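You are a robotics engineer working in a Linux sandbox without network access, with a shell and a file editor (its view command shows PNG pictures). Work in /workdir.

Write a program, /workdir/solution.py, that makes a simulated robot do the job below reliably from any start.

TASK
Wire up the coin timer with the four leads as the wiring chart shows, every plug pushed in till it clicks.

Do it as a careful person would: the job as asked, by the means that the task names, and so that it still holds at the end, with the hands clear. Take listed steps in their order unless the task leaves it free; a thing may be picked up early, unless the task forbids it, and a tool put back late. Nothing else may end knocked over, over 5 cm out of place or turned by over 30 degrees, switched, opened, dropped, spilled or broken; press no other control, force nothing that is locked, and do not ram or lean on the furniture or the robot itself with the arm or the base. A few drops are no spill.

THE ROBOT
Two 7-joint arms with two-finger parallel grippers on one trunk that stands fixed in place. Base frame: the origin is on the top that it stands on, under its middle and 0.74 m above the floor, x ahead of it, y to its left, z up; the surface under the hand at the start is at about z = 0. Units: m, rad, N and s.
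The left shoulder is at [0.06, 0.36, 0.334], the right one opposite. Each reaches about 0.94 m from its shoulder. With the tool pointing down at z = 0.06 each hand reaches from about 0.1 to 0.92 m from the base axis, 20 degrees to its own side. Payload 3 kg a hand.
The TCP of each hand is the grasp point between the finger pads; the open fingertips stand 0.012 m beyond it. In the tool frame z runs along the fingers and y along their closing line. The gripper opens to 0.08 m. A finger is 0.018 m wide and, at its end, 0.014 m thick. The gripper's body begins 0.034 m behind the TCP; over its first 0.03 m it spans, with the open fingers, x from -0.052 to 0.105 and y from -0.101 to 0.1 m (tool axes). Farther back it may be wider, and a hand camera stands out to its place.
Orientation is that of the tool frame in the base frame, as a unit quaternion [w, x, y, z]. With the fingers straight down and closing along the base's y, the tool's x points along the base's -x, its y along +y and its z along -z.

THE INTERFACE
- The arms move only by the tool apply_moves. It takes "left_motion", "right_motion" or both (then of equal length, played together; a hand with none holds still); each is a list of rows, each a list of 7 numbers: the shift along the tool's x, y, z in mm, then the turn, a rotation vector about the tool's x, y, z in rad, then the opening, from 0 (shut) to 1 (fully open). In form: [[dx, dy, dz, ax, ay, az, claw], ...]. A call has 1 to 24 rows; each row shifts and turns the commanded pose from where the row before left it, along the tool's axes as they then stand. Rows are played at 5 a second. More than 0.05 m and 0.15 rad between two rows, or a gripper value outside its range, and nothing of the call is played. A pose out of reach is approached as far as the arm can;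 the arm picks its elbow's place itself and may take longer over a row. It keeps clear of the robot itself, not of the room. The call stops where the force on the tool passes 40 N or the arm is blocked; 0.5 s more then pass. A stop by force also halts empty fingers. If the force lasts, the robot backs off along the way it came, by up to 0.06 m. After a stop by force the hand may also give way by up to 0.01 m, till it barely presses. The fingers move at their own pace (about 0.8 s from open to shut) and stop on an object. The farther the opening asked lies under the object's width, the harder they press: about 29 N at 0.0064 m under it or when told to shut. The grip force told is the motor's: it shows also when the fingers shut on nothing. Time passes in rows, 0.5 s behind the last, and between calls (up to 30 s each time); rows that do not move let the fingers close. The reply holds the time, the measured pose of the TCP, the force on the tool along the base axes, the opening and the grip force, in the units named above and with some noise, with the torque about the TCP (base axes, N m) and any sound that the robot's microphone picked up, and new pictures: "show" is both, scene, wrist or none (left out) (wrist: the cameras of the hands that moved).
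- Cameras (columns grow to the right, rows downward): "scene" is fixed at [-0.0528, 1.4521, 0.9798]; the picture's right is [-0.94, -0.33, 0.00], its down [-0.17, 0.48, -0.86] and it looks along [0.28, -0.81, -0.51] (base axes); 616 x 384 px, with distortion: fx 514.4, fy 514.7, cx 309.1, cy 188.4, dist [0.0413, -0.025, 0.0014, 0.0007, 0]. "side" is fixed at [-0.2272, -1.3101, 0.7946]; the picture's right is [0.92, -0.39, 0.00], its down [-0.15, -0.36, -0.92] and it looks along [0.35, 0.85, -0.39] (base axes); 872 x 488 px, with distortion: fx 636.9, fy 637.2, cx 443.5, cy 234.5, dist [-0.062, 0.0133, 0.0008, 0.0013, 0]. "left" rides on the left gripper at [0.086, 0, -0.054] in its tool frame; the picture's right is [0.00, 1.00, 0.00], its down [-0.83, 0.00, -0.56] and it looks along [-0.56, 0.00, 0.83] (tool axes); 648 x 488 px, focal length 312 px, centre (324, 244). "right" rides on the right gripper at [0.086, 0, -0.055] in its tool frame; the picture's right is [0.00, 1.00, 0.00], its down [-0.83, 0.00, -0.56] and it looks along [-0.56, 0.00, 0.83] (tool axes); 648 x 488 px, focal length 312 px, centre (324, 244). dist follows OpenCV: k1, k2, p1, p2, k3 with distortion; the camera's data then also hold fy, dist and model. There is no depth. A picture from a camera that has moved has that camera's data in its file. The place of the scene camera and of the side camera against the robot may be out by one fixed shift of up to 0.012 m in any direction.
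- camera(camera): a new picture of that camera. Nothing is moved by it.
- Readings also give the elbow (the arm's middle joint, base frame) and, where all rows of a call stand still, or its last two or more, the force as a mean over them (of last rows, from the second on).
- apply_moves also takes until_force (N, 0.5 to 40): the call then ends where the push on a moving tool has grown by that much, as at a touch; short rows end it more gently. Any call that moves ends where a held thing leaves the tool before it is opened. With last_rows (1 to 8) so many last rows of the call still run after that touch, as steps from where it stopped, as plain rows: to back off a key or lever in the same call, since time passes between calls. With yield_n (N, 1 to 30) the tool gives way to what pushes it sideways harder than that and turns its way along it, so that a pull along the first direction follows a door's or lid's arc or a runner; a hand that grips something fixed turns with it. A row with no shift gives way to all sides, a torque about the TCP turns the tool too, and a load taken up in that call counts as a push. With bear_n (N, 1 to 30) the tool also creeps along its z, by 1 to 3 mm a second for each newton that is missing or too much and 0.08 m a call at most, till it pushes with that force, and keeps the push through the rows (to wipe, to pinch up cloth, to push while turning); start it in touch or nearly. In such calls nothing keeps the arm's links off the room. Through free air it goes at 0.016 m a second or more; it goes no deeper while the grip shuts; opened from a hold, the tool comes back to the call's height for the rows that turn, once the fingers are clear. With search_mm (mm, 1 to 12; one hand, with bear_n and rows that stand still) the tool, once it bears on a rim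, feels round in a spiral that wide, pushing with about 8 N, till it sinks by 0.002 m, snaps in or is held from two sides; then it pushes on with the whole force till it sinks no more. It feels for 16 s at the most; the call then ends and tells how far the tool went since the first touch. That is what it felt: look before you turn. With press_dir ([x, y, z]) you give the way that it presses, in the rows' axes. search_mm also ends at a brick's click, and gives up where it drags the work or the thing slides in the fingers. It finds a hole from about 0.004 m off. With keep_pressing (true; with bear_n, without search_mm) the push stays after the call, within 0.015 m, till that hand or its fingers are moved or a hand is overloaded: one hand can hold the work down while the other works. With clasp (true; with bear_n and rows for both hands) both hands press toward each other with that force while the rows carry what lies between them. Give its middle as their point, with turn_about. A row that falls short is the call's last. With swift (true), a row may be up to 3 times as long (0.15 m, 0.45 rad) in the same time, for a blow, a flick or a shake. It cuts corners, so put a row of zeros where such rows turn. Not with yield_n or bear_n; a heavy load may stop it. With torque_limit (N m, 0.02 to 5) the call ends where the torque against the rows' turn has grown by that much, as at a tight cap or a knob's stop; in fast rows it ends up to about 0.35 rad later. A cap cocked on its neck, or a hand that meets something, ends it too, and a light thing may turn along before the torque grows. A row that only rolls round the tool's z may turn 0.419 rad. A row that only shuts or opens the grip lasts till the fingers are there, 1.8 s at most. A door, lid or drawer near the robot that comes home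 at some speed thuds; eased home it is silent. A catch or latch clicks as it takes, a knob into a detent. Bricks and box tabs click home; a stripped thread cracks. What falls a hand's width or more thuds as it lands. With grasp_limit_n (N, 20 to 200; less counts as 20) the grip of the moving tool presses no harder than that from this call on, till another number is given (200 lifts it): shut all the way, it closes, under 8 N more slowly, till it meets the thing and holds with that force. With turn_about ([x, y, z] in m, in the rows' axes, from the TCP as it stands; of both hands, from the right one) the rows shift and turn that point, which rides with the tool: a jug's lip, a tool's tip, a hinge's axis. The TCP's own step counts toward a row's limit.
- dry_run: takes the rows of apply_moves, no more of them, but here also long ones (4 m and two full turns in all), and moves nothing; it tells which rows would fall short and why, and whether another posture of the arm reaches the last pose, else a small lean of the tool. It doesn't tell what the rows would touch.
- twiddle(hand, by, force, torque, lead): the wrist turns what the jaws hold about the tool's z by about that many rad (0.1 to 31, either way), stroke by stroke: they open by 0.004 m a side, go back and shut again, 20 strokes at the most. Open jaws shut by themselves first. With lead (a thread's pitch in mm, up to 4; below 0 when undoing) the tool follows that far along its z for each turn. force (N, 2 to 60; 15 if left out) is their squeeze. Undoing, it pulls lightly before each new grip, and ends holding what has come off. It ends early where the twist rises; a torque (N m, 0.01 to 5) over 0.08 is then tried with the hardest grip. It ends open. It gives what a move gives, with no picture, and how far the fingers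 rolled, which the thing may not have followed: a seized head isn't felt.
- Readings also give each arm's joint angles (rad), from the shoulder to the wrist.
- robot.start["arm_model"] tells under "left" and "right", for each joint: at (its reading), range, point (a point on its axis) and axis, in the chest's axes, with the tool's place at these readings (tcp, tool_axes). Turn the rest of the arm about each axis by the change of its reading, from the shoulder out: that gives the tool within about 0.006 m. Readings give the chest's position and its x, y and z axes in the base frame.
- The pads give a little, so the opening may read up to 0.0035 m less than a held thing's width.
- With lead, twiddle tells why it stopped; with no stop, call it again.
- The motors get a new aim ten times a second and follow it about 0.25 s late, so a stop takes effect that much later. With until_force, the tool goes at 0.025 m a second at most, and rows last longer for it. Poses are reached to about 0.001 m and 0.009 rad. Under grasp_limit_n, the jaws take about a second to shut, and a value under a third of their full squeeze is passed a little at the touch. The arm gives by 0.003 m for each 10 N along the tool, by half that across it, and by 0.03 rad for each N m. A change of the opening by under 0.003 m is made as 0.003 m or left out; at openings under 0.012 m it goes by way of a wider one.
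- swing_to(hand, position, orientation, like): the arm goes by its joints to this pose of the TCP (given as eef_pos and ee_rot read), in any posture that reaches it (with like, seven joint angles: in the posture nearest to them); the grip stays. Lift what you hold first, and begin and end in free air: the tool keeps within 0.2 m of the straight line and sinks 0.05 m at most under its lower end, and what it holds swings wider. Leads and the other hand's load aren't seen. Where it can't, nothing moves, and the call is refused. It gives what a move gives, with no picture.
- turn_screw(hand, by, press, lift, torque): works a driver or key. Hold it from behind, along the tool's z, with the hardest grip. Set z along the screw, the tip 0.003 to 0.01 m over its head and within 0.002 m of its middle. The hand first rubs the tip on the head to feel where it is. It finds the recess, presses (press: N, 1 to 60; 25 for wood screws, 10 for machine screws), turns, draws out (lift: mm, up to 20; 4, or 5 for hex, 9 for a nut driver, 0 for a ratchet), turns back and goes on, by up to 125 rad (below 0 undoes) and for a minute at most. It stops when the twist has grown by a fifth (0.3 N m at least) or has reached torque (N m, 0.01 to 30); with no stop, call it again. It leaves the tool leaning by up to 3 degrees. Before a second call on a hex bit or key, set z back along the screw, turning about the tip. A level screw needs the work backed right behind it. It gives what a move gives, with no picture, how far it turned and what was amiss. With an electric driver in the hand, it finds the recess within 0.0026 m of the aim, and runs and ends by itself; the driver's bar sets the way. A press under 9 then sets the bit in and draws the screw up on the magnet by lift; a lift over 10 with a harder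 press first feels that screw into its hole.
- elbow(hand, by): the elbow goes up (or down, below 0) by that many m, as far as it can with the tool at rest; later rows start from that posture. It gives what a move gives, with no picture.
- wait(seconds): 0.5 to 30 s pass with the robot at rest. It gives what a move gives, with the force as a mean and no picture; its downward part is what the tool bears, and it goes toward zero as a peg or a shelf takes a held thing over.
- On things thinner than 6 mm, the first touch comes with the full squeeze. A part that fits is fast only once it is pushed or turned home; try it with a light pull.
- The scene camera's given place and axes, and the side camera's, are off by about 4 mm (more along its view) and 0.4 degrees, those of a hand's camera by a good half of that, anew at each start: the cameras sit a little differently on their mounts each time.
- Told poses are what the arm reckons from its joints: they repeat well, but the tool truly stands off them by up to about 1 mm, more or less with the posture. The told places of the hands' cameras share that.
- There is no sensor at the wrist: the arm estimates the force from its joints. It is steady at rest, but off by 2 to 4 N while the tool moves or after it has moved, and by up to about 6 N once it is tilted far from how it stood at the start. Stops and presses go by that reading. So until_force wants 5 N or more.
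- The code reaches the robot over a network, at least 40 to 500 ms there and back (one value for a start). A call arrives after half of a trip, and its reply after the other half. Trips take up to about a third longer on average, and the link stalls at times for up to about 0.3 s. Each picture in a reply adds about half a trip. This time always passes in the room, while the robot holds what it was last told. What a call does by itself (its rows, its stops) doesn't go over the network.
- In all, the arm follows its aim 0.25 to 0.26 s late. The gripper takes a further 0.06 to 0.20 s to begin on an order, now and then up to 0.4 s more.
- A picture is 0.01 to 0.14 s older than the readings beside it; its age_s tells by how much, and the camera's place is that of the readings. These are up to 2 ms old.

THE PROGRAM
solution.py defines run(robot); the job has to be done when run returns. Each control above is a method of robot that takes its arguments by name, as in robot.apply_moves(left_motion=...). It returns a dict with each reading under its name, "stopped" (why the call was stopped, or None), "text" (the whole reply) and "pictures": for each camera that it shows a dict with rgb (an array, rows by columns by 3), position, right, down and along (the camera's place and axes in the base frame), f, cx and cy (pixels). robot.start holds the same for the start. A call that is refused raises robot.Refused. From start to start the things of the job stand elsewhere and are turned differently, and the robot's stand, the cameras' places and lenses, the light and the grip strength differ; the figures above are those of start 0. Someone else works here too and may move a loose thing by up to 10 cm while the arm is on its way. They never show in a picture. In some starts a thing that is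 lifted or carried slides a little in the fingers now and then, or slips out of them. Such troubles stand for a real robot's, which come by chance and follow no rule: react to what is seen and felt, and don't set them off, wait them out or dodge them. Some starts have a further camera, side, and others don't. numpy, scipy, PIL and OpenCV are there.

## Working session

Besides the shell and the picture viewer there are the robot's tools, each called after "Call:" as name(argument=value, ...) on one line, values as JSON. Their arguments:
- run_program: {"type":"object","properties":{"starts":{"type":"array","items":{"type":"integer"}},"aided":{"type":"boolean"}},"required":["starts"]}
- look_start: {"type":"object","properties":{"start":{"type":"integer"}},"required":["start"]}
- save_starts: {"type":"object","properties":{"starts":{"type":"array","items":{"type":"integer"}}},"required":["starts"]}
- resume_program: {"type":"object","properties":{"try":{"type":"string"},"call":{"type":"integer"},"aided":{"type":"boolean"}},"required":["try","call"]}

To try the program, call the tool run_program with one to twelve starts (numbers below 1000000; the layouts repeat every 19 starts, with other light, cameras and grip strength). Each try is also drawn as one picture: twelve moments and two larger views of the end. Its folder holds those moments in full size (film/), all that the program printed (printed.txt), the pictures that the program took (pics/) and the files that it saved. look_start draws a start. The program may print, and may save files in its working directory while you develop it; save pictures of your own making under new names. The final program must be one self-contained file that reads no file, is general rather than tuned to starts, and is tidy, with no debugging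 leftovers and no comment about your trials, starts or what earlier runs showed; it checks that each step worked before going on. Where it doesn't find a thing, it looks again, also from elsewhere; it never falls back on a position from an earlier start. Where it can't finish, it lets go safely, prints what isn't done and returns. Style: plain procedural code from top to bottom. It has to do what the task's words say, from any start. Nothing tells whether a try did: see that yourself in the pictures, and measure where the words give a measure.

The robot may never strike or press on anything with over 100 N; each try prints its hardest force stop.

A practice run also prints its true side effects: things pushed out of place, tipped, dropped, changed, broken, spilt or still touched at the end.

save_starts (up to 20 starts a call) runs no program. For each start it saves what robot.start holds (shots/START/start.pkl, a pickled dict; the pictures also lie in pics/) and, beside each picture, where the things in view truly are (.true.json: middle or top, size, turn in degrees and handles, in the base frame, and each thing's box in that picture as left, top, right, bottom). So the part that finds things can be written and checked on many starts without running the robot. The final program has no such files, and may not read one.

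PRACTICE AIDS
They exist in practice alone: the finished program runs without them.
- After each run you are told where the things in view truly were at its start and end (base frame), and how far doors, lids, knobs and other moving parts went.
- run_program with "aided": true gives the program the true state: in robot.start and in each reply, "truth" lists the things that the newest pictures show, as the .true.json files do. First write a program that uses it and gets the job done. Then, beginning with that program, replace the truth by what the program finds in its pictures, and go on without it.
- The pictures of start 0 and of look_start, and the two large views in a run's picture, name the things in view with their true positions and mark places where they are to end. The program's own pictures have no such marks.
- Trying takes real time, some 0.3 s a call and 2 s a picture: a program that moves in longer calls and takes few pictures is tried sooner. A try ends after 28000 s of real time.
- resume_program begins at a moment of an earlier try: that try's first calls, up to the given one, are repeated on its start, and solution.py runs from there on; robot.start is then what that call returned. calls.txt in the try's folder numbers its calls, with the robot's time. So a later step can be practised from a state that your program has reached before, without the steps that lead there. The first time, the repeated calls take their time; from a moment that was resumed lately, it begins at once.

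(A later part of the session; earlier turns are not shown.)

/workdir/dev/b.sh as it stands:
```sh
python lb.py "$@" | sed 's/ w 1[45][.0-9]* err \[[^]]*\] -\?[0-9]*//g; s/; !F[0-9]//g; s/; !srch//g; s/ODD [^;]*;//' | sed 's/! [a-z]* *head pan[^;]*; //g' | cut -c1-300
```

Call:
run_program(starts=[38,40,41,43,46,48,49,50,51,54,55,56], aided=true)

```text
start 38: the program ran to its end; ended at 700 s after 324 calls; force stops 0; side effects: none; picture: runs/025_start38/film.png
truly, at the start (base frame, m): green lead middle [0.263, 0.317, 0.003]; green plug middle [0.362, 0.394, 0.007], turned -81.0 degrees; green plug middle [0.382, 0.275, 0.007], turned -81.0 degrees; red lead middle [0.283, 0.088, 0.003]; red plug middle [0.398, 0.135, 0.007], turned -97.0 degrees; red plug middle [0.384, 0.016, 0.007], turned -97.0 degrees; blue lead middle [0.28, -0.008, 0.004]; blue plug middle [0.375, 0.071, 0.007], turned -79.0 degrees; blue plug middle [0.398, -0.047, 0.007], turned -79.0 degrees; yellow lead middle [0.26, -0.194, 0.003]; yellow plug middle [0.361, -0.12, 0.007], turned -83.0 degrees; yellow plug middle [0.377, -0.239, 0.007], turned -83.0 degrees; wiring chart middle [0.641, 0.073, 0.163], turned -87.0 degrees; tall bamboo middle [0.365, -0.33, 0.099], turned -55.0 degrees
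truly, at the end (base frame, m): green lead middle [0.326, 0.024, 0.021]; green plug middle [0.428, 0.114, 0.042], turned -90.0 degrees; green plug middle [0.428, -0.072, 0.042], turned -90.0 degrees; red lead middle [0.326, 0.257, 0.019]; red plug middle [0.426, 0.355, 0.042], turned -90.0 degrees; red plug middle [0.426, 0.162, 0.042], turned -91.0 degrees; blue lead middle [0.326, -0.078, 0.02]; blue plug middle [0.426, 0.018, 0.042], turned -90.0 degrees; blue plug middle [0.426, -0.175, 0.042], turned -90.0 degrees; yellow lead middle [0.326, 0.158, 0.018]; yellow plug middle [0.428, 0.252, 0.042], turned -90.0 degrees; yellow plug middle [0.428, 0.066, 0.042], turned -90.0 degrees; wiring chart middle [0.641, 0.073, 0.163], turned -87.0 degrees; chestnut jelly bar middle [0.29, 0.74, 0.012], turned -95.0 degrees
All four leads are plugged in.

start 40: the program ran to its end; ended at 1223 s after 497 calls; force stops 0; side effects: none; picture: runs/025_start40/film.png
truly, at the start (base frame, m): green lead middle [0.28, 0.363, 0.003]; green plug middle [0.377, 0.444, 0.007], turned -79.0 degrees; green plug middle [0.401, 0.326, 0.007], turned -79.0 degrees; red lead middle [0.218, 0.161, 0.004]; red plug middle [0.327, 0.208, 0.007], turned -98.0 degrees; red plug middle [0.326, 0.086, 0.007], turned -101.0 degrees; blue lead middle [0.26, 0.06, 0.003]; blue plug middle [0.345, 0.154, 0.007], turned -72.0 degrees; blue plug middle [0.38, 0.039, 0.007], turned -72.0 degrees; yellow lead middle [0.287, -0.085, 0.003]; yellow plug middle [0.404, -0.038, 0.007], turned -97.0 degrees; yellow plug middle [0.39, -0.157, 0.007], turned -97.0 degrees; wiring chart middle [0.615, 0.005, 0.163], turned -90.0 degrees; tall bamboo middle [0.365, -0.33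, 0.099], turned -55.0 degrees
truly, at the end (base frame, m): green lead middle [0.326, 0.021, 0.019]; green plug middle [0.428, 0.114, 0.042], turned -90.0 degrees; green plug middle [0.428, -0.072, 0.042], turned -90.0 degrees; red lead middle [0.327, 0.259, 0.017]; red plug middle [0.426, 0.355, 0.042], turned -91.0 degrees; red plug middle [0.426, 0.162, 0.042], turned -91.0 degrees; blue lead middle [0.327, -0.079, 0.019]; blue plug middle [0.426, 0.018, 0.042], turned -90.0 degrees; blue plug middle [0.426, -0.175, 0.042], turned -91.0 degrees; yellow lead middle [0.327, 0.158, 0.017]; yellow plug middle [0.428, 0.252, 0.042], turned -90.0 degrees; yellow plug middle [0.428, 0.066, 0.042], turned -90.0 degrees; wiring chart middle [0.615, 0.005, 0.163], turned -90.0 degrees; chestnut jelly bar middle [0.29, 0.74, 0.012], turned -95.0 degrees
All four leads are plugged in.

start 41: the program ran to its end; ended at 969 s after 385 calls; force stops 0; side effects: none; picture: runs/025_start41/film.png
truly, at the start (base frame, m): green lead middle [0.259, 0.208, 0.003]; green plug middle [0.351, 0.292, 0.007], turned -76.0 degrees; green plug middle [0.382, 0.176, 0.007], turned -77.0 degrees; red lead middle [0.229, 0.168, 0.004]; red plug middle [0.337, 0.231, 0.007], turned -89.0 degrees; red plug middle [0.339, 0.111, 0.007], turned -89.0 degrees; blue lead middle [0.285, -0.011, 0.003]; blue plug middle [0.377, 0.072, 0.007], turned -80.0 degrees; blue plug middle [0.405, -0.046, 0.007], turned -77.0 degrees; yellow lead middle [0.256, -0.016, 0.004]; yellow plug middle [0.377, 0.0, 0.007], turned -115.0 degrees; yellow plug middle [0.339, -0.117, 0.007], turned -113.0 degrees; wiring chart middle [0.641, 0.117, 0.163], turned -89.0 degrees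; tall bamboo middle [0.365, -0.33, 0.099], turned -55.0 degrees; purple kale rosette middle [0.29, -0.345, 0.044], turned -90.0 degrees; short bamboo middle [0.365, -0.385, 0.069], turned -140.0 degrees
truly, at the end (base frame, m): green lead middle [0.326, 0.021, 0.019]; green plug middle [0.428, 0.114, 0.042], turned -90.0 degrees; green plug middle [0.428, -0.072, 0.042], turned -90.0 degrees; red lead middle [0.327, 0.258, 0.018]; red plug middle [0.426, 0.355, 0.042], turned -90.0 degrees; red plug middle [0.426, 0.162, 0.042], turned -90.0 degrees; blue lead middle [0.326, -0.078, 0.02]; blue plug middle [0.426, 0.018, 0.042], turned -90.0 degrees; blue plug middle [0.426, -0.175, 0.042], turned -90.0 degrees; yellow lead middle [0.326, 0.16, 0.02]; yellow plug middle [0.428, 0.252, 0.042], turned -90.0 degrees; yellow plug middle [0.428, 0.066, 0.042], turned -90.0 degrees; pine sprig middle [0.368, -0.764, 0.07], turned -90.0 degrees; wiring chart middle [0.641, 0.117, 0.163], turned -89.0 degrees; sprig stand middle [0.33, -0.8, 0.014], turned -90.0 degrees
All four leads are plugged in.

start 43: the program ran to its end; ended at 897 s after 342 calls; force stops 0; side effects: none; picture: runs/025_start43/film.png
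truly, at the start (base frame, m): green lead middle [0.236, 0.408, 0.004]; green plug middle [0.339, 0.48, 0.007], turned -84.0 degrees; green plug middle [0.352, 0.361, 0.007], turned -82.0 degrees; red lead middle [0.27, 0.309, 0.004]; red plug middle [0.393, 0.317, 0.007], turned -116.0 degrees; red plug middle [0.343, 0.207, 0.007], turned -116.0 degrees; blue lead middle [0.288, 0.232, 0.003]; blue plug middle [0.412, 0.224, 0.007], turned -123.0 degrees; blue plug middle [0.347, 0.123, 0.007], turned -123.0 degrees; yellow lead middle [0.265, -0.077, 0.003]; yellow plug middle [0.311, 0.04, 0.007], turned -50.0 degrees; yellow plug middle [0.388, -0.052, 0.007], turned -50.0 degrees; wiring chart middle [0.629, 0.153, 0.163], turned -89.0 degrees; tall bamboo middle [0.365, -0.28, 0.099], turned -55.0 degrees
truly, at the end (base frame, m): green lead middle [0.326, 0.069, 0.021]; green plug middle [0.428, 0.164, 0.042], turned -90.0 degrees; green plug middle [0.428, -0.022, 0.042], turned -90.0 degrees; red lead middle [0.326, 0.309, 0.021]; red plug middle [0.426, 0.405, 0.042], turned -91.0 degrees; red plug middle [0.426, 0.212, 0.042], turned -90.0 degrees; blue lead middle [0.327, -0.028, 0.019]; blue plug middle [0.426, 0.068, 0.042], turned -89.0 degrees; blue plug middle [0.426, -0.125, 0.043], turned -90.0 degrees; yellow lead middle [0.326, 0.208, 0.019]; yellow plug middle [0.428, 0.302, 0.042], turned -90.0 degrees; yellow plug middle [0.428, 0.116, 0.042], turned -90.0 degrees; wiring chart middle [0.629, 0.153, 0.163], turned -89.0 degrees; chestnut jelly bar middle [0.29, 0.79, 0.012], turned -95.0 degrees
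All four leads are plugged in.

start 46: the program ran to its end; ended at 907 s after 418 calls; force stops 1, the hardest at 45 N; side effects: none; picture: runs/025_start46/film.png
truly, at the start (base frame, m): green lead middle [0.279, 0.432, 0.003]; green plug middle [0.385, 0.5, 0.007], turned -86.0 degrees; green plug middle [0.394, 0.38, 0.007], turned -86.0 degrees; red lead middle [0.283, 0.183, 0.004]; red plug middle [0.392, 0.223, 0.007], turned -93.0 degrees; red plug middle [0.387, 0.103, 0.007], turned -93.0 degrees; blue lead middle [0.281, 0.07, 0.003]; blue plug middle [0.385, 0.139, 0.007], turned -85.0 degrees; blue plug middle [0.394, 0.019, 0.007], turned -85.0 degrees; yellow lead middle [0.187, 0.046, 0.003]; yellow plug middle [0.294, 0.112, 0.007], turned -88.0 degrees; yellow plug middle [0.301, -0.008, 0.007], turned -87.0 degrees; wiring chart middle [0.637, 0.134, 0.163], turned -92.0 degrees; tall bamboo middle [0.365, -0.23, 0.099], turned -55.0 degrees
truly, at the end (base frame, m): green lead middle [0.326, 0.121, 0.02]; green plug middle [0.428, 0.214, 0.042], turned -90.0 degrees; green plug middle [0.428, 0.028, 0.042], turned -90.0 degrees; red lead middle [0.327, 0.37, 0.019]; red plug middle [0.426, 0.455, 0.042], turned -91.0 degrees; red plug middle [0.426, 0.262, 0.042], turned -91.0 degrees; blue lead middle [0.326, 0.021, 0.02]; blue plug middle [0.426, 0.118, 0.042], turned -90.0 degrees; blue plug middle [0.426, -0.075, 0.042], turned -90.0 degrees; yellow lead middle [0.325, 0.26, 0.021]; yellow plug middle [0.428, 0.352, 0.042], turned -90.0 degrees; yellow plug middle [0.428, 0.166, 0.042], turned -90.0 degrees; wiring chart middle [0.637, 0.134, 0.163], turned -92.0 degrees; chestnut jelly bar middle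 [0.29, 0.84, 0.012], turned -95.0 degrees
All four leads are plugged in.

start 48: the program ran to its end; ended at 1033 s after 431 calls; force stops 1, the hardest at 40 N; side effects: none; picture: runs/025_start48/film.png
truly, at the start (base frame, m): green lead middle [0.266, 0.387, 0.003]; green plug middle [0.391, 0.376, 0.007], turned -123.0 degrees; green plug middle [0.326, 0.276, 0.007], turned -123.0 degrees; red lead middle [0.26, 0.078, 0.003]; red plug middle [0.326, 0.183, 0.007], turned -61.0 degrees; red plug middle [0.384, 0.078, 0.007], turned -61.0 degrees; blue lead middle [0.274, -0.125, 0.004]; blue plug middle [0.331, -0.014, 0.007], turned -56.0 degrees; blue plug middle [0.397, -0.114, 0.007], turned -56.0 degrees; yellow lead middle [0.247, -0.194, 0.003]; yellow plug middle [0.372, -0.184, 0.007], turned -113.0 degrees; yellow plug middle [0.324, -0.294, 0.007], turned -113.0 degrees; wiring chart middle [0.64, 0.056, 0.163], turned -88.0 degrees; tall bamboo middle [0.365, -0.38, 0.099], turned -55.0 degrees
truly, at the end (base frame, m): green lead middle [0.266, 0.387, 0.003]; green plug middle [0.391, 0.376, 0.007], turned -123.0 degrees; green plug middle [0.326, 0.276, 0.007], turned -123.0 degrees; red lead middle [0.326, 0.209, 0.021]; red plug middle [0.426, 0.305, 0.043], turned -90.0 degrees; red plug middle [0.426, 0.112, 0.042], turned -90.0 degrees; blue lead middle [0.335, -0.111, 0.016]; blue plug middle [0.425, -0.032, 0.042], turned -90.0 degrees; blue plug middle [0.426, -0.225, 0.043], turned -90.0 degrees; yellow lead middle [0.326, 0.112, 0.026]; yellow plug middle [0.427, 0.017, 0.042], turned 87.0 degrees; yellow plug middle [0.428, 0.202, 0.042], turned 90.0 degrees; wiring chart middle [0.64, 0.056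, 0.163], turned -88.0 degrees; pine sprig middle [0.368, -0.814, 0.07], turned -90.0 degrees; tall bamboo middle [0.365, -0.38, 0.099], turned -55.0 degrees; sprig stand middle [0.33, -0.85, 0.014], turned -90.0 degrees
Stopped: too many setbacks. Not plugged in: LID LOCK, timer LOCK.

start 49: the program ran to its end; ended at 985 s after 414 calls; force stops 0; side effects: none; picture: runs/025_start49/film.png
truly, at the start (base frame, m): green lead middle [0.286, 0.225, 0.003]; green plug middle [0.38, 0.309, 0.007], turned -76.0 degrees; green plug middle [0.407, 0.192, 0.007], turned -77.0 degrees; red lead middle [0.254, 0.174, 0.004]; red plug middle [0.36, 0.248, 0.007], turned -80.0 degrees; red plug middle [0.362, 0.133, 0.007], turned -80.0 degrees; blue lead middle [0.247, 0.031, 0.003]; blue plug middle [0.369, 0.057, 0.007], turned -107.0 degrees; blue plug middle [0.334, -0.058, 0.007], turned -107.0 degrees; yellow lead middle [0.202, -0.16, 0.003]; yellow plug middle [0.316, -0.107, 0.007], turned -94.0 degrees; yellow plug middle [0.309, -0.227, 0.007], turned -94.0 degrees; wiring chart middle [0.624, 0.004, 0.163], turned -91.0 degrees; tall bamboo middle [0.365, -0.33, 0.099], turned -55.0 degrees
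truly, at the end (base frame, m): green lead middle [0.326, 0.018, 0.019]; green plug middle [0.428, 0.114, 0.042], turned -90.0 degrees; green plug middle [0.428, -0.072, 0.042], turned -90.0 degrees; red lead middle [0.326, 0.26, 0.02]; red plug middle [0.426, 0.355, 0.042], turned -90.0 degrees; red plug middle [0.426, 0.162, 0.042], turned -90.0 degrees; blue lead middle [0.327, -0.079, 0.02]; blue plug middle [0.426, 0.018, 0.043], turned -90.0 degrees; blue plug middle [0.426, -0.175, 0.042], turned -90.0 degrees; yellow lead middle [0.326, 0.16, 0.019]; yellow plug middle [0.428, 0.252, 0.042], turned -90.0 degrees; yellow plug middle [0.428, 0.066, 0.042], turned -90.0 degrees; pine sprig middle [0.368, -0.764, 0.07], turned -90.0 degrees; wiring chart middle [0.624, 0.004, 0.163], turned -91.0 degrees; sprig stand middle [0.33, -0.8, 0.014], turned -90.0 degrees
All four leads are plugged in.

start 50: the program ran to its end; ended at 888 s after 396 calls; force stops 0; side effects: none; picture: runs/025_start50/film.png
truly, at the start (base frame, m): green lead middle [0.269, 0.354, 0.003]; green plug middle [0.321, 0.469, 0.007], turned -53.0 degrees; green plug middle [0.393, 0.373, 0.007], turned -53.0 degrees; red lead middle [0.248, 0.146, 0.003]; red plug middle [0.367, 0.182, 0.007], turned -102.0 degrees; red plug middle [0.342, 0.065, 0.007], turned -105.0 degrees; blue lead middle [0.262, 0.076, 0.004]; blue plug middle [0.381, 0.114, 0.007], turned -101.0 degrees; blue plug middle [0.357, -0.003, 0.007], turned -101.0 degrees; yellow lead middle [0.169, -0.131, 0.003]; yellow plug middle [0.269, -0.054, 0.007], turned -81.0 degrees; yellow plug middle [0.288, -0.172, 0.007], turned -81.0 degrees; wiring chart middle [0.639, 0.099, 0.163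], turned -88.0 degrees; tall bamboo middle [0.365, -0.28, 0.099], turned -55.0 degrees
truly, at the end (base frame, m): green lead middle [0.326, 0.07, 0.018]; green plug middle [0.428, 0.164, 0.042], turned -90.0 degrees; green plug middle [0.428, -0.022, 0.042], turned -90.0 degrees; red lead middle [0.327, 0.31, 0.019]; red plug middle [0.426, 0.405, 0.043], turned -91.0 degrees; red plug middle [0.426, 0.212, 0.042], turned -90.0 degrees; blue lead middle [0.326, -0.029, 0.02]; blue plug middle [0.426, 0.068, 0.042], turned -90.0 degrees; blue plug middle [0.426, -0.125, 0.042], turned -89.0 degrees; yellow lead middle [0.325, 0.21, 0.021]; yellow plug middle [0.428, 0.302, 0.042], turned -90.0 degrees; yellow plug middle [0.428, 0.116, 0.042], turned -90.0 degrees; pine sprig middle [0.368, -0.714, 0.07], turned -90.0 degrees; wiring chart middle [0.639, 0.099, 0.163], turned -88.0 degrees; sprig stand middle [0.33, -0.75, 0.014], turned -90.0 degrees
All four leads are plugged in.

start 51: the program ran to its end; ended at 1106 s after 458 calls; force stops 0; side effects: none; picture: runs/025_start51/film.png
truly, at the start (base frame, m): green lead middle [0.274, 0.387, 0.003]; green plug middle [0.363, 0.476, 0.007], turned -73.0 degrees; green plug middle [0.397, 0.361, 0.007], turned -73.0 degrees; red lead middle [0.263, 0.213, 0.003]; red plug middle [0.359, 0.292, 0.007], turned -80.0 degrees; red plug middle [0.38, 0.174, 0.007], turned -80.0 degrees; blue lead middle [0.237, 0.14, 0.004]; blue plug middle [0.317, 0.233, 0.007], turned -70.0 degrees; blue plug middle [0.362, 0.122, 0.007], turned -69.0 degrees; yellow lead middle [0.195, -0.078, 0.003]; yellow plug middle [0.31, -0.028, 0.007], turned -95.0 degrees; yellow plug middle [0.3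, -0.148, 0.007], turned -95.0 degrees; wiring chart middle [0.634, 0.126, 0.163], turned -95.0 degrees; tall bamboo middle [0.365, -0.28, 0.099], turned -55.0 degrees
truly, at the end (base frame, m): green lead middle [0.326, 0.069, 0.02]; green plug middle [0.428, 0.164, 0.042], turned -90.0 degrees; green plug middle [0.428, -0.022, 0.042], turned -89.0 degrees; red lead middle [0.326, 0.31, 0.021]; red plug middle [0.426, 0.405, 0.042], turned -90.0 degrees; red plug middle [0.426, 0.212, 0.042], turned -90.0 degrees; blue lead middle [0.328, -0.028, 0.017]; blue plug middle [0.426, 0.068, 0.042], turned -89.0 degrees; blue plug middle [0.426, -0.125, 0.043], turned -89.0 degrees; yellow lead middle [0.326, 0.209, 0.018]; yellow plug middle [0.428, 0.302, 0.042], turned -90.0 degrees; yellow plug middle [0.428, 0.116, 0.042], turned -90.0 degrees; wiring chart middle [0.634, 0.126, 0.163], turned -95.0 degrees; pine sprig middle [0.368, -0.714, 0.07], turned -90.0 degrees; sprig stand middle [0.33, -0.75, 0.014], turned -90.0 degrees
All four leads are plugged in.

start 54: the program ran to its end; ended at 1349 s after 602 calls; force stops 0; side effects: none; picture: runs/025_start54/film.png
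truly, at the start (base frame, m): green lead middle [0.239, 0.275, 0.004]; green plug middle [0.291, 0.389, 0.007], turned -53.0 degrees; green plug middle [0.363, 0.293, 0.007], turned -53.0 degrees; red lead middle [0.219, 0.203, 0.004]; red plug middle [0.341, 0.22, 0.007], turned -110.0 degrees; red plug middle [0.3, 0.108, 0.007], turned -111.0 degrees; blue lead middle [0.28, 0.065, 0.003]; blue plug middle [0.346, 0.17, 0.007], turned -61.0 degrees; blue plug middle [0.404, 0.065, 0.007], turned -61.0 degrees; yellow lead middle [0.189, -0.143, 0.003]; yellow plug middle [0.312, -0.115, 0.007], turned -106.0 degrees; yellow plug middle [0.279, -0.231, 0.007], turned -106.0 degrees; wiring chart middle [0.63, 0.095, 0.163], turned -91.0 degrees; tall bamboo middle [0.365, -0.33, 0.099], turned -55.0 degrees
truly, at the end (base frame, m): green lead middle [0.327, 0.021, 0.017]; green plug middle [0.428, 0.114, 0.042], turned -90.0 degrees; green plug middle [0.428, -0.072, 0.042], turned -90.0 degrees; red lead middle [0.326, 0.26, 0.023]; red plug middle [0.426, 0.355, 0.042], turned -91.0 degrees; red plug middle [0.426, 0.162, 0.042], turned -91.0 degrees; blue lead middle [0.325, -0.069, 0.035]; blue plug middle [0.426, 0.018, 0.042], turned -89.0 degrees; blue plug middle [0.426, -0.175, 0.042], turned -90.0 degrees; yellow lead middle [0.327, 0.165, 0.018]; yellow plug middle [0.428, 0.252, 0.042], turned -90.0 degrees; yellow plug middle [0.428, 0.066, 0.042], turned -90.0 degrees; wiring chart middle [0.63, 0.095, 0.163], turned -91.0 degrees; chestnut jelly bar middle [0.29, 0.74, 0.012], turned -95.0 degrees
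All four leads are plugged in.

start 55: the program ran to its end; ended at 1347 s after 587 calls; force stops 0; side effects: none; picture: runs/025_start55/film.png
truly, at the start (base frame, m): green lead middle [0.141, 0.167, 0.004]; green plug middle [0.232, 0.251, 0.007], turned -75.0 degrees; green plug middle [0.264, 0.136, 0.007], turned -78.0 degrees; red lead middle [0.222, 0.106, 0.004]; red plug middle [0.337, 0.182, 0.007], turned -80.0 degrees; red plug middle [0.32, 0.062, 0.007], turned -76.0 degrees; blue lead middle [0.19, 0.006, 0.004]; blue plug middle [0.313, -0.006, 0.007], turned -126.0 degrees; blue plug middle [0.246, -0.105, 0.007], turned -126.0 degrees; yellow lead middle [0.181, -0.18, 0.003]; yellow plug middle [0.306, -0.199, 0.007], turned -127.0 degrees; yellow plug middle [0.234, -0.295, 0.007], turned -127.0 degrees; wiring chart middle [0.595, 0.107, 0.163], turned -89.0 degrees; desk bell middle [0.84, -0.11, 0.031], turned -90.0 degrees
truly, at the end (base frame, m): green lead middle [0.277, -0.032, 0.017]; green plug middle [0.378, 0.064, 0.042], turned -90.0 degrees; green plug middle [0.378, -0.122, 0.042], turned -90.0 degrees; red lead middle [0.278, 0.206, 0.019]; red plug middle [0.376, 0.305, 0.042], turned -90.0 degrees; red plug middle [0.376, 0.112, 0.042], turned -90.0 degrees; blue lead middle [0.278, -0.133, 0.02]; blue plug middle [0.376, -0.032, 0.043], turned -89.0 degrees; blue plug middle [0.376, -0.225, 0.043], turned -89.0 degrees; yellow lead middle [0.277, 0.107, 0.017]; yellow plug middle [0.378, 0.202, 0.042], turned -90.0 degrees; yellow plug middle [0.378, 0.016, 0.042], turned -89.0 degrees; pine sprig middle [0.318, -0.814, 0.07], turned -90.0 degrees; wiring chart middle [0.595, 0.107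, 0.163], turned -89.0 degrees; sprig stand middle [0.28, -0.85, 0.014], turned -90.0 degrees; ornament base middle [0.29, -0.65, 0.034], turned -90.0 degrees
All four leads are plugged in.

start 56: the program ran to its end; ended at 958 s after 390 calls; force stops 0; side effects: none; picture: runs/025_start56/film.png
truly, at the start (base frame, m): green lead middle [0.29, 0.436, 0.003]; green plug middle [0.403, 0.489, 0.007], turned -93.0 degrees; green plug middle [0.396, 0.369, 0.007], turned -93.0 degrees; red lead middle [0.273, 0.036, 0.004]; red plug middle [0.321, 0.146, 0.007], turned -54.0 degrees; red plug middle [0.4, 0.055, 0.007], turned -56.0 degrees; blue lead middle [0.268, 0.02, 0.003]; blue plug middle [0.361, 0.109, 0.007], turned -71.0 degrees; blue plug middle [0.385, -0.01, 0.007], turned -74.0 degrees; yellow lead middle [0.277, -0.111, 0.003]; yellow plug middle [0.402, -0.105, 0.007], turned -116.0 degrees; yellow plug middle [0.35, -0.213, 0.007], turned -116.0 degrees; wiring chart middle [0.636, 0.121, 0.163], turned -95.0 degrees; desk bell middle [0.89, -0.01, 0.031], turned -90.0 degrees
truly, at the end (base frame, m): green lead middle [0.326, 0.072, 0.02]; green plug middle [0.428, 0.164, 0.042], turned -90.0 degrees; green plug middle [0.428, -0.022, 0.042], turned -90.0 degrees; red lead middle [0.327, 0.31, 0.019]; red plug middle [0.426, 0.405, 0.042], turned -90.0 degrees; red plug middle [0.426, 0.212, 0.042], turned -91.0 degrees; blue lead middle [0.327, -0.03, 0.019]; blue plug middle [0.426, 0.068, 0.042], turned -90.0 degrees; blue plug middle [0.426, -0.125, 0.042], turned -89.0 degrees; yellow lead middle [0.325, 0.21, 0.021]; yellow plug middle [0.428, 0.302, 0.042], turned -89.0 degrees; yellow plug middle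 [0.428, 0.116, 0.042], turned -90.0 degrees; pine sprig middle [0.368, -0.714, 0.07], turned -90.0 degrees; wiring chart middle [0.636, 0.121, 0.163], turned -95.0 degrees; sprig stand middle [0.33, -0.75, 0.014], turned -90.0 degrees
All four leads are plugged in.
```

```bash
cd /workdir/dev; for i in 48 54 55; do sh b.sh $i 025 | cut -c1-300; done
```

```text
/workdir/runs/025_start48
rig 440.5 41.0 [1.3 -1.3 0.5] [2.5 0.8 -1.2]; rolls; 
@14 h0 rL[114 144 30] rR[55 38 28] yL[70 -223 -23] yR[118 -333 -24] gL[49 339 -32] gR[117 239 -32] bL[110 -55 34] bR[43 -156 32] rygb; P16.9 bL; bL l l30 ; OK; 
@39 h1 rgby; P14.9 yL(175,-75)~(200,-225); yL l l10 sh ; 
@58 h1 yL[175 -74 -12] yR[160 -195 -70] bR[48 -228 -30] gybr;  P13.3 rL(150,163)~(175,12); rL r l10 sh ; 
@80 h1 rL[148 164 -6] rR[172 11 -24] gybr; P13.4 rL(50,213); rL r l10 sh ; 
@94 h1 rL[47 215 -4] rR[169 12 -52] gybr; P13.4 bR; No; P14.4 bR(100,-150); No; P15.5 bR(75,-225); No; P16.4 bR; No; P16.9 bR(150,-238); No; P17.9 bR(175,-150); No; P19.0 bL(75,-125)~(125,-238); ! apply   heard: pop (1.6 0.2 -1.2); laydown; PULLOUT bL True; ! apply   right hand out of reach, approac
@107 h0 yL[213 -76 -24] bL[209 -159 -19] bR[59 -211 -22] gyrb;  P17.7 bR(150,-38)~(175,112); bR r l10 sh ; 
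@127 h0 rR[223 77 132] yL[73 56 -35] yR[114 -39 -50] bL[186 81 50] bR[152 -41 7] gryb;  P18.7 yL(100,50)~(125,-100); yL r l10 sh ; 
@146 h0 rR[174 16 -55] yL[97 51 0] yR[128 -96 -40] bL[135 12 14] gbry;  P15.7 yR; yR r l30 ; OK; 
@165 h1 gbry;  P14.6 yL; yL r l30 ; OK; 
@189 h2 gbyr; P12.8 rR(75,50); rR r l10 sh ; 
@204 h2 rR[66 50 -4] bL[144 -20 -8] gbyr; P13.1 rR(75,112); rR r l10 sh ; 
@220 h2 rR[74 112 2] gbyr; P12.8 bR(100,-188)~(125,-75); No; P12.8 bL(100,-62)~(125,-175); No; P14.0 bL(50,-125)~(125,-238); No; P14.1 bR(50,-225)~(125,-112); No; P15.1 bL(150,-125)~(175,-238); No; P15.1 bR(175,-213)~(200,-100); No; P16.3 bL(150,0)~(175,-150); No; P16.6 bR(50,-162)~(125,-50); No; P1
@224 h2 gbyr; P13.6 rR(125,88); rR r l10 sh ; 
@238 h2 rR[124 89 0] gbyr; P12.9 bR(100,-188)~(125,-75); No; P12.9 bL(100,-62)~(125,-175); No; P14.1 bL(50,-125)~(125,-238); No; P14.2 bR(50,-225)~(125,-112); No; P15.2 bL(150,-125)~(175,-238); No; P15.2 bR(175,-213)~(200,-100); No; P16.4 bL(150,0)~(175,-150); No; P16.7 bR(50,-162)~(125,-50); No; P1
@242 h2 gbyr; P13.3 rL(100,200); No; P13.4 rR(50,75); rR r l10 sh ; 
@256 h2 rR[48 75 -1] gbyr; P14.1 rR; rR r l30 ; OK; 
@276 h3 gbyr; P13.2 rL; rL r l30 ; OK; 
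@299 h4 gbyr; P11.6 bL(100,-50)~(125,-162); No; P11.6 bR(100,-188)~(125,-75); No; P12.7 bL(50,-112)~(125,-225); No; P12.9 bR(50,-225)~(125,-112); No; P13.8 bL(150,-112)~(175,-225); No; P13.9 bR(175,-213)~(200,-100); No; P15.1 bL(150,0)~(175,-150); No; P15.2 bR(50,-150)~(125,-38); No; P15.3 bR(100,-1
@303 h4 gbyr; P11.4 bL(100,-50)~(125,-162); No; P11.4 bR(100,-188)~(125,-75); No; P12.5 bL(50,-112)~(125,-225); No; P12.7 bR(50,-225)~(125,-112); No; P13.6 bL(150,-112)~(175,-225); No; P13.7 bR(175,-213)~(200,-100); No; P14.9 bR(50,-150)~(125,-38); No; P14.9 bL(150,0)~(175,-150); No; P15.1 bR(100,-1
@305 h4 bR[143 -25 58] MISSING:bL gbyr; P12.7 bR(100,-188)~(125,-75); bR l l10 sh None w 26 line 28; False; 
@320 h4 bL[147 -21 -8] bR[151 -45 1] gbyr;  P12.5 bL(100,-62)~(125,-175); No; P13.6 bL(50,-125)~(125,-238); No; P14.0 bR(100,-188)~(125,-75); No; P14.8 bL(150,-125)~(175,-238); No; P15.3 bR(50,-225)~(125,-112); No; P16.0 bL(150,0)~(175,-150); No; P16.3 bR(175,-213)~(200,-100); No; P17.2 bL(175,-62)~
@324 h4 gbyr; P8.8 bL(100,-50)~(125,-162); No; P9.9 bL(50,-112)~(125,-225); No; P10.3 bR(100,-188)~(125,-75); No; P11.1 bL(150,-112)~(175,-225); No; P11.6 bR(50,-225)~(125,-112); No; P12.4 bL(150,0)~(175,-150); No; P12.6 bR(175,-213)~(200,-100); No; P13.8 bL(175,-62)~(200,-175); No; P13.9 bR(50,-150
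@326 h4 bR[145 -26 56] MISSING:bL gbyr; P13.8 bR(100,-188)~(125,-75); bR l l10 sh None w 26 line 10; False; 
@332 h4 bL[147 -21 -8] bR[151 -45 0] gbyr; P11.8 bL(100,-62)~(125,-175); No; P13.0 bL(50,-125)~(125,-238); No; P14.1 bL(150,-125)~(175,-238); No; P14.8 bR(100,-188)~(125,-75); No; P15.3 bL(150,0)~(175,-150); No; P16.1 bR(50,-225)~(125,-112); No; P16.6 bL(175,-62)~(200,-175); No; P17.1 bR(175,-213)~(
@336 h4 gbyr; P8.8 bL(100,-50)~(125,-162); No; P9.9 bL(50,-112)~(125,-225); No; P11.1 bL(150,-112)~(175,-225); No; P11.8 bR(100,-188)~(125,-75); No; P12.4 bL(150,0)~(175,-150); No; P13.1 bR(50,-225)~(125,-112); No; P13.8 bL(175,-62)~(200,-175); No; P14.1 bR(175,-213)~(200,-100); No; P15.0 bL(100,-13
@338 h4 bR[145 -26 56] MISSING:bL gbyr; P15.1 bR(100,-188)~(125,-75); bR l l10 sh None w 26 line 28; False; 
@348 h4 bL[147 -22 -8] bR[152 -46 0] gbyr; P11.7 bL(100,-62)~(125,-175); No; P12.8 bL(50,-125)~(125,-238); No; P13.9 bL(150,-125)~(175,-238); No; P15.1 bL(150,0)~(175,-150); No; P16.2 bR(100,-188)~(125,-75); No; P16.4 bL(175,-62)~(200,-175); No; P17.5 bR(50,-225)~(125,-112); No; P18.0 bL(50,-75)~(12
@352 h4 gbyr; P8.8 bL(100,-50)~(125,-162); No; P9.9 bL(50,-112)~(125,-225); No; P11.1 bL(150,-112)~(175,-225); No; P12.3 bL(150,0)~(175,-150); No; P13.3 bR(100,-188)~(125,-75); No; P13.8 bL(175,-62)~(200,-175); No; P14.6 bR(50,-225)~(125,-112); No; P15.0 bL(100,-138)~(125,-250); No; P15.6 bR(175,-21
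@354 h4 bR[145 -26 56] MISSING:bL gbyr; P16.7 bR(100,-188)~(125,-75)5; bR l sk-24 l10 sh None w 33 line 32; False; 
@365 h4 bL[139 -15 -1] bR[164 -54 1] gbyr;  P12.1 bL(100,-62)~(125,-175); bL l l10 sh ; 
@384 h4 bL[99 -63 0] bR[118 -147 -21] gyrb;  P9.5 bR; bR l l30 ; OK; 
@404 h5 bL[90 -85 72] gyrb;  P8.8 bL; bL l sk-12 l30 ; OK; END real 2.57e+03 cpu 119 
/workdir/runs/025_start54
rig 438.0 90.0 [-0.2 -1.6 2.1] [1.9 0.5 -1.5]; rolls; 
@14 h0 rL[97 132 -20] rR[139 19 -22] yL[130 -205 -18] yR[163 -320 -18] gL[149 299 38] gR[77 203 38] bL[92 81 28] bR[35 -25 28] ybrg; P23.3 yL(100,-150)~(125,-262); yL l l10 sh ; 
@37 h0 yL[95 -149 -8] yR[122 -263 -20] brgy; P18.7 yL(150,-125); yL l l10 sh ; 
@53 h0 yL[149 -125 -1] brgy; P19.4 yL(200,-138); yL l l10 sh ; 
@69 h0 yL[202 -138 0] yR[125 -262 -7] brgy; P19.8 gR(100,-150)~(125,-38); gR r l10 sh ; 
@94 h0 rL[113 95 2] rR[154 30 -84] gL[120 -47 14] gR[99 -153 11] bryg;  P17.9 rR(100,0)~(125,150); No; P19.1 rR(50,38)~(125,150); No; P19.4 gL; gL r l30 sh ; OK; 
@113 h1 yL[195 -119 4] bryg;  P17.1 gR; gR r l30 ; OK; 
@137 h2 bryg; P15.5 rR(100,213)~(125,325); No; P16.7 rR(100,125)~(125,238); No; P17.1 bR(100,-188)~(125,-75); bR l l30 sh ; 
@162 h2 rL[90 77 53] rR[60 -12 -36] bL[127 -89 4] bR[100 -190 12] yrgb;  P11.1 bL; bL l l30 sh ; OK; 
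@181 h3 bR[84 -197 -2] yrgb; P10.1 bR; bR l l30 ; OK; 
@204 h4 yL[152 -179 -3] yrgb; P9.4 rL(75,175)~(125,62); rL r l10 sh ; 
@229 h4 rL[81 166 39] rR[132 49 -54] ygbr;  P7.5 rR; rR l sk12 l30 ; ih None true [0.9 0.5 0.8] 90 -180 w 15; laydown; 
@254 h4 rL[91 120 76] rR[50 75 0] ygbr;  P8.1 rL; No; P8.9 rL(125,150); rL r sk-24 l10 sh ; 
@276 h4 rL[130 152 8] rR[100 100 -52] ygbr;  P7.5 rR; rR l l30 ; OK; 
@306 h5 rL[98 116 86] yrgb;  P10.5 rL; No; P13.2 rR(100,50)~(125,163); ! apply   heard: pop (0.1 -0.6 1.5); laydown; PULLOUT rR True; 
@325 h4 rL[137 21 68] rR[74 -25 -2] yrgb;  P10.6 rL(50,213)~(125,62); rL r l10 sh ; 
@350 h4 rL[55 244 -10] rR[114 70 -45] ygbr; P7.6 rR; rR r sk12 l30 ; OK; 
@368 h5 rL[55 263 27] ygbr; P6.6 rL; rL r l30 ; OK; 
@387 h6 ygbr; P5.5 yL(75,125)~(125,-25); yL r l0 sh ; laydown; ! apply   heard: pop (1.7 1.3 -0.1); 
@406 h6 yL[89 -51 8] yR[123 -259 -24] bR[45 -219 -20] gryb; 
@410 h6 gryb; P6.5 bR; bR l l30 ; OK; 
@432 h6 yL[98 -63 38] gryb; P11.4 yL(100,163)~(125,50); No; P12.5 yL(125,50)~(150,-62); No; P13.1 yR(125,-50)~(150,62); yR l l10 sh ; 
@451 h6 yL[98 110 20] yR[123 -50 4] grby;  P5.2 yR(75,-25)~(125,125); yR r l10 sh ; 
@476 h6 yL[121 127 36] yR[76 -27 16] grby;  P2.1 yL; yL r l30 sh ; OK; 
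@495 h7 yR[79 -25 0] grby; P1.1 yR; yR r l30 ; OK; 
@518 h8 grby; !refused swing_to it found no way there; nothing moved; swing failed right [2.6,1.0,-1.7,2.8,1.0,0.7,0.1] [2.5,1.4,-1.7,2.8,1.5,1.1,-0.3]; 
@595 h8 grby; END real 3.36e+03 cpu 80.2 
/workdir/runs/025_start55
rig 388.5 39.0 [1.6 0.2 -0.6] [4.8 0.4 -4.0]; rolls; 
@14 h0 rL[52 142 10] rR[69 21 12] yL[87 -236 -38] yR[160 -332 -37] gL[159 210 16] gR[127 96 12] bL[77 -46 -36] bR[145 -145 -36] ybrg; P17.5 gR(75,-88)~(125,62); gR r l10 sh ; 
@33 h0 gL[121 54 18] gR[73 -90 4] ybrg; P16.0 gL; gL r l30 ; OK; 
@55 h1 bryg; P17.9 gR; gR r l30 sh ; OK; 
@81 h2 bryg; P15.0 yL(75,-88)~(125,-238); yL l l10 sh ; 
@110 h2 yL[74 -91 -5] yR[117 -223 -18] rgby; P13.3 yL(75,338)~(125,225); No; P14.5 yL(75,262)~(125,150); yL r l10 sh ; 
@136 h2 yL[70 263 -10] yR[124 145 -13] rgby; P13.6 yL(75,325); yL r l10 sh ; 
@150 h2 yL[72 326 -5] rgby; P13.9 bR; bR l l30 sh ; OK; 
@176 h3 rR[64 -19 22] bL[54 -39 -4] brgy; P15.1 rL(50,175)~(125,62); rL r l10 sh ; 
@199 h3 rL[48 177 -15] rR[128 25 -27] yR[114 165 -15] bL[97 48 57] bgyr;  P18.1 rL(50,238)~(125,88); rL r l10 sh ; 
@216 h3 rL[47 237 -2] rR[94 26 -21] brgy; P19.4 bR(75,-225)~(125,-112); ! apply   heard: pop (-0.6 -0.1 -0.3); laydown; PULLOUT bR True; 
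@233 h2 bL[95 43 26] bR[97 -190 -2] brgy; P14.6 yR(75,-38)~(125,112); yR r l10 sh ; ! apply  row 5 (right hand): the held thing left the tool  (0.5 2.3 -0; laydown; 
@253 h2 yR[120 147 -28] brgy; P14.7 yR(50,-50)~(125,100); yR r l10 sh ; 
@272 h2 rL[44 113 -52] yL[110 84 12] yR[47 -53 6] brgy;  P11.9 yL; yL r l30 ; OK; 
@297 h3 yR[47 -45 -18] brgy;  P11.5 yR; yR r l30 ; OK; 
@321 h4 brgy; P10.5 rL(75,200)~(125,88); No; P12.9 rL(50,250)~(125,100); !dry rt: row 15, 16, 17, 18, 19, 20, 21, 22 (row 15: the arm would mee; !dry rt: row 15, 16, 17, 18, 19, 20, 21, 22 (row 15: the arm would mee; !dry rt: row 15, 16, 17, 18, 19, 20, 21, 22 (row 15: the arm would mee; !dry rt: ro
@373 h4 rL[123 124 -8] rR[131 -20 -4] bgyr; P9.7 rL(75,200)~(125,88); rL r l10 sh ; 
@392 h4 rL[72 202 -21] rR[130 84 -14] bgyr;  P7.1 rR; rR r l30 ; OK; 
@410 h5 bgyr; P5.7 rL; rL r sk24 l30 ; OK; 
@433 h6 bgyr; P5.2 bR(75,-225)~(125,-112); bR l l10 sh ; 
@457 h6 bL[123 -103 0] bR[74 -231 18] gyrb; P2.2 bL; bL l l30 sh ; OK; 
@475 h7 gyrb; P1.1 bR; bR l l30 ; OK; 
@495 h8 gybr; 
@583 h8 gybr; END real 3.49e+03 cpu 55.3 
```

```bash
cd /workdir; ls; ls dev | head -80; wc -l dev/main.py dev/hook.py; cat dev/mk.sh
```

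```text
__pycache__
dev
pics
runs
shots
solution.py
start0
__pycache__
b.sh
bk.py
cam.py
d1.py
d2.py
e1.py
e10.py
e2.py
e3.py
e4.py
e5.py
e6.py
e7.py
e8.py
e9.py
ed.py
ev.py
ev2.py
ev3.py
exp1.py
exp2.py
hook.py
hook_v5.py
ih1.py
ih2.py
kin.py
layouts.pkl
lb.py
lg.py
lib0.py
lib1.py
lib2.py
ls1.py
m0.jpg
m1.jpg
m_left.jpg
m_right.jpg
m_scene.jpg
m_side.jpg
main.py
main_v1.py
main_v2.py
main_v3.py
main_v4.py
main_v5.py
main_v6.py
main_v6b.py
main_v7.py
main_v8.py
main_v9.py
mk.sh
mont.py
off.py
p1.py
p10.py
p11.py
p12.py
p13.py
p14.py
p2.py
p3.py
p4.py
p5.py
p6.py
p7.pkl
p7.py
p8.py
p9.py
per.py
picks.pkl
probe1.py
q1.py
q10.py
q2.py
q3.py
q4.py
q5.py
q6.py
q7.py
 1261 dev/main.py
  116 dev/hook.py
 1377 total
cd /workdir; cat dev/main.py dev/hook.py > solution.py; python -m py_compile solution.py
```

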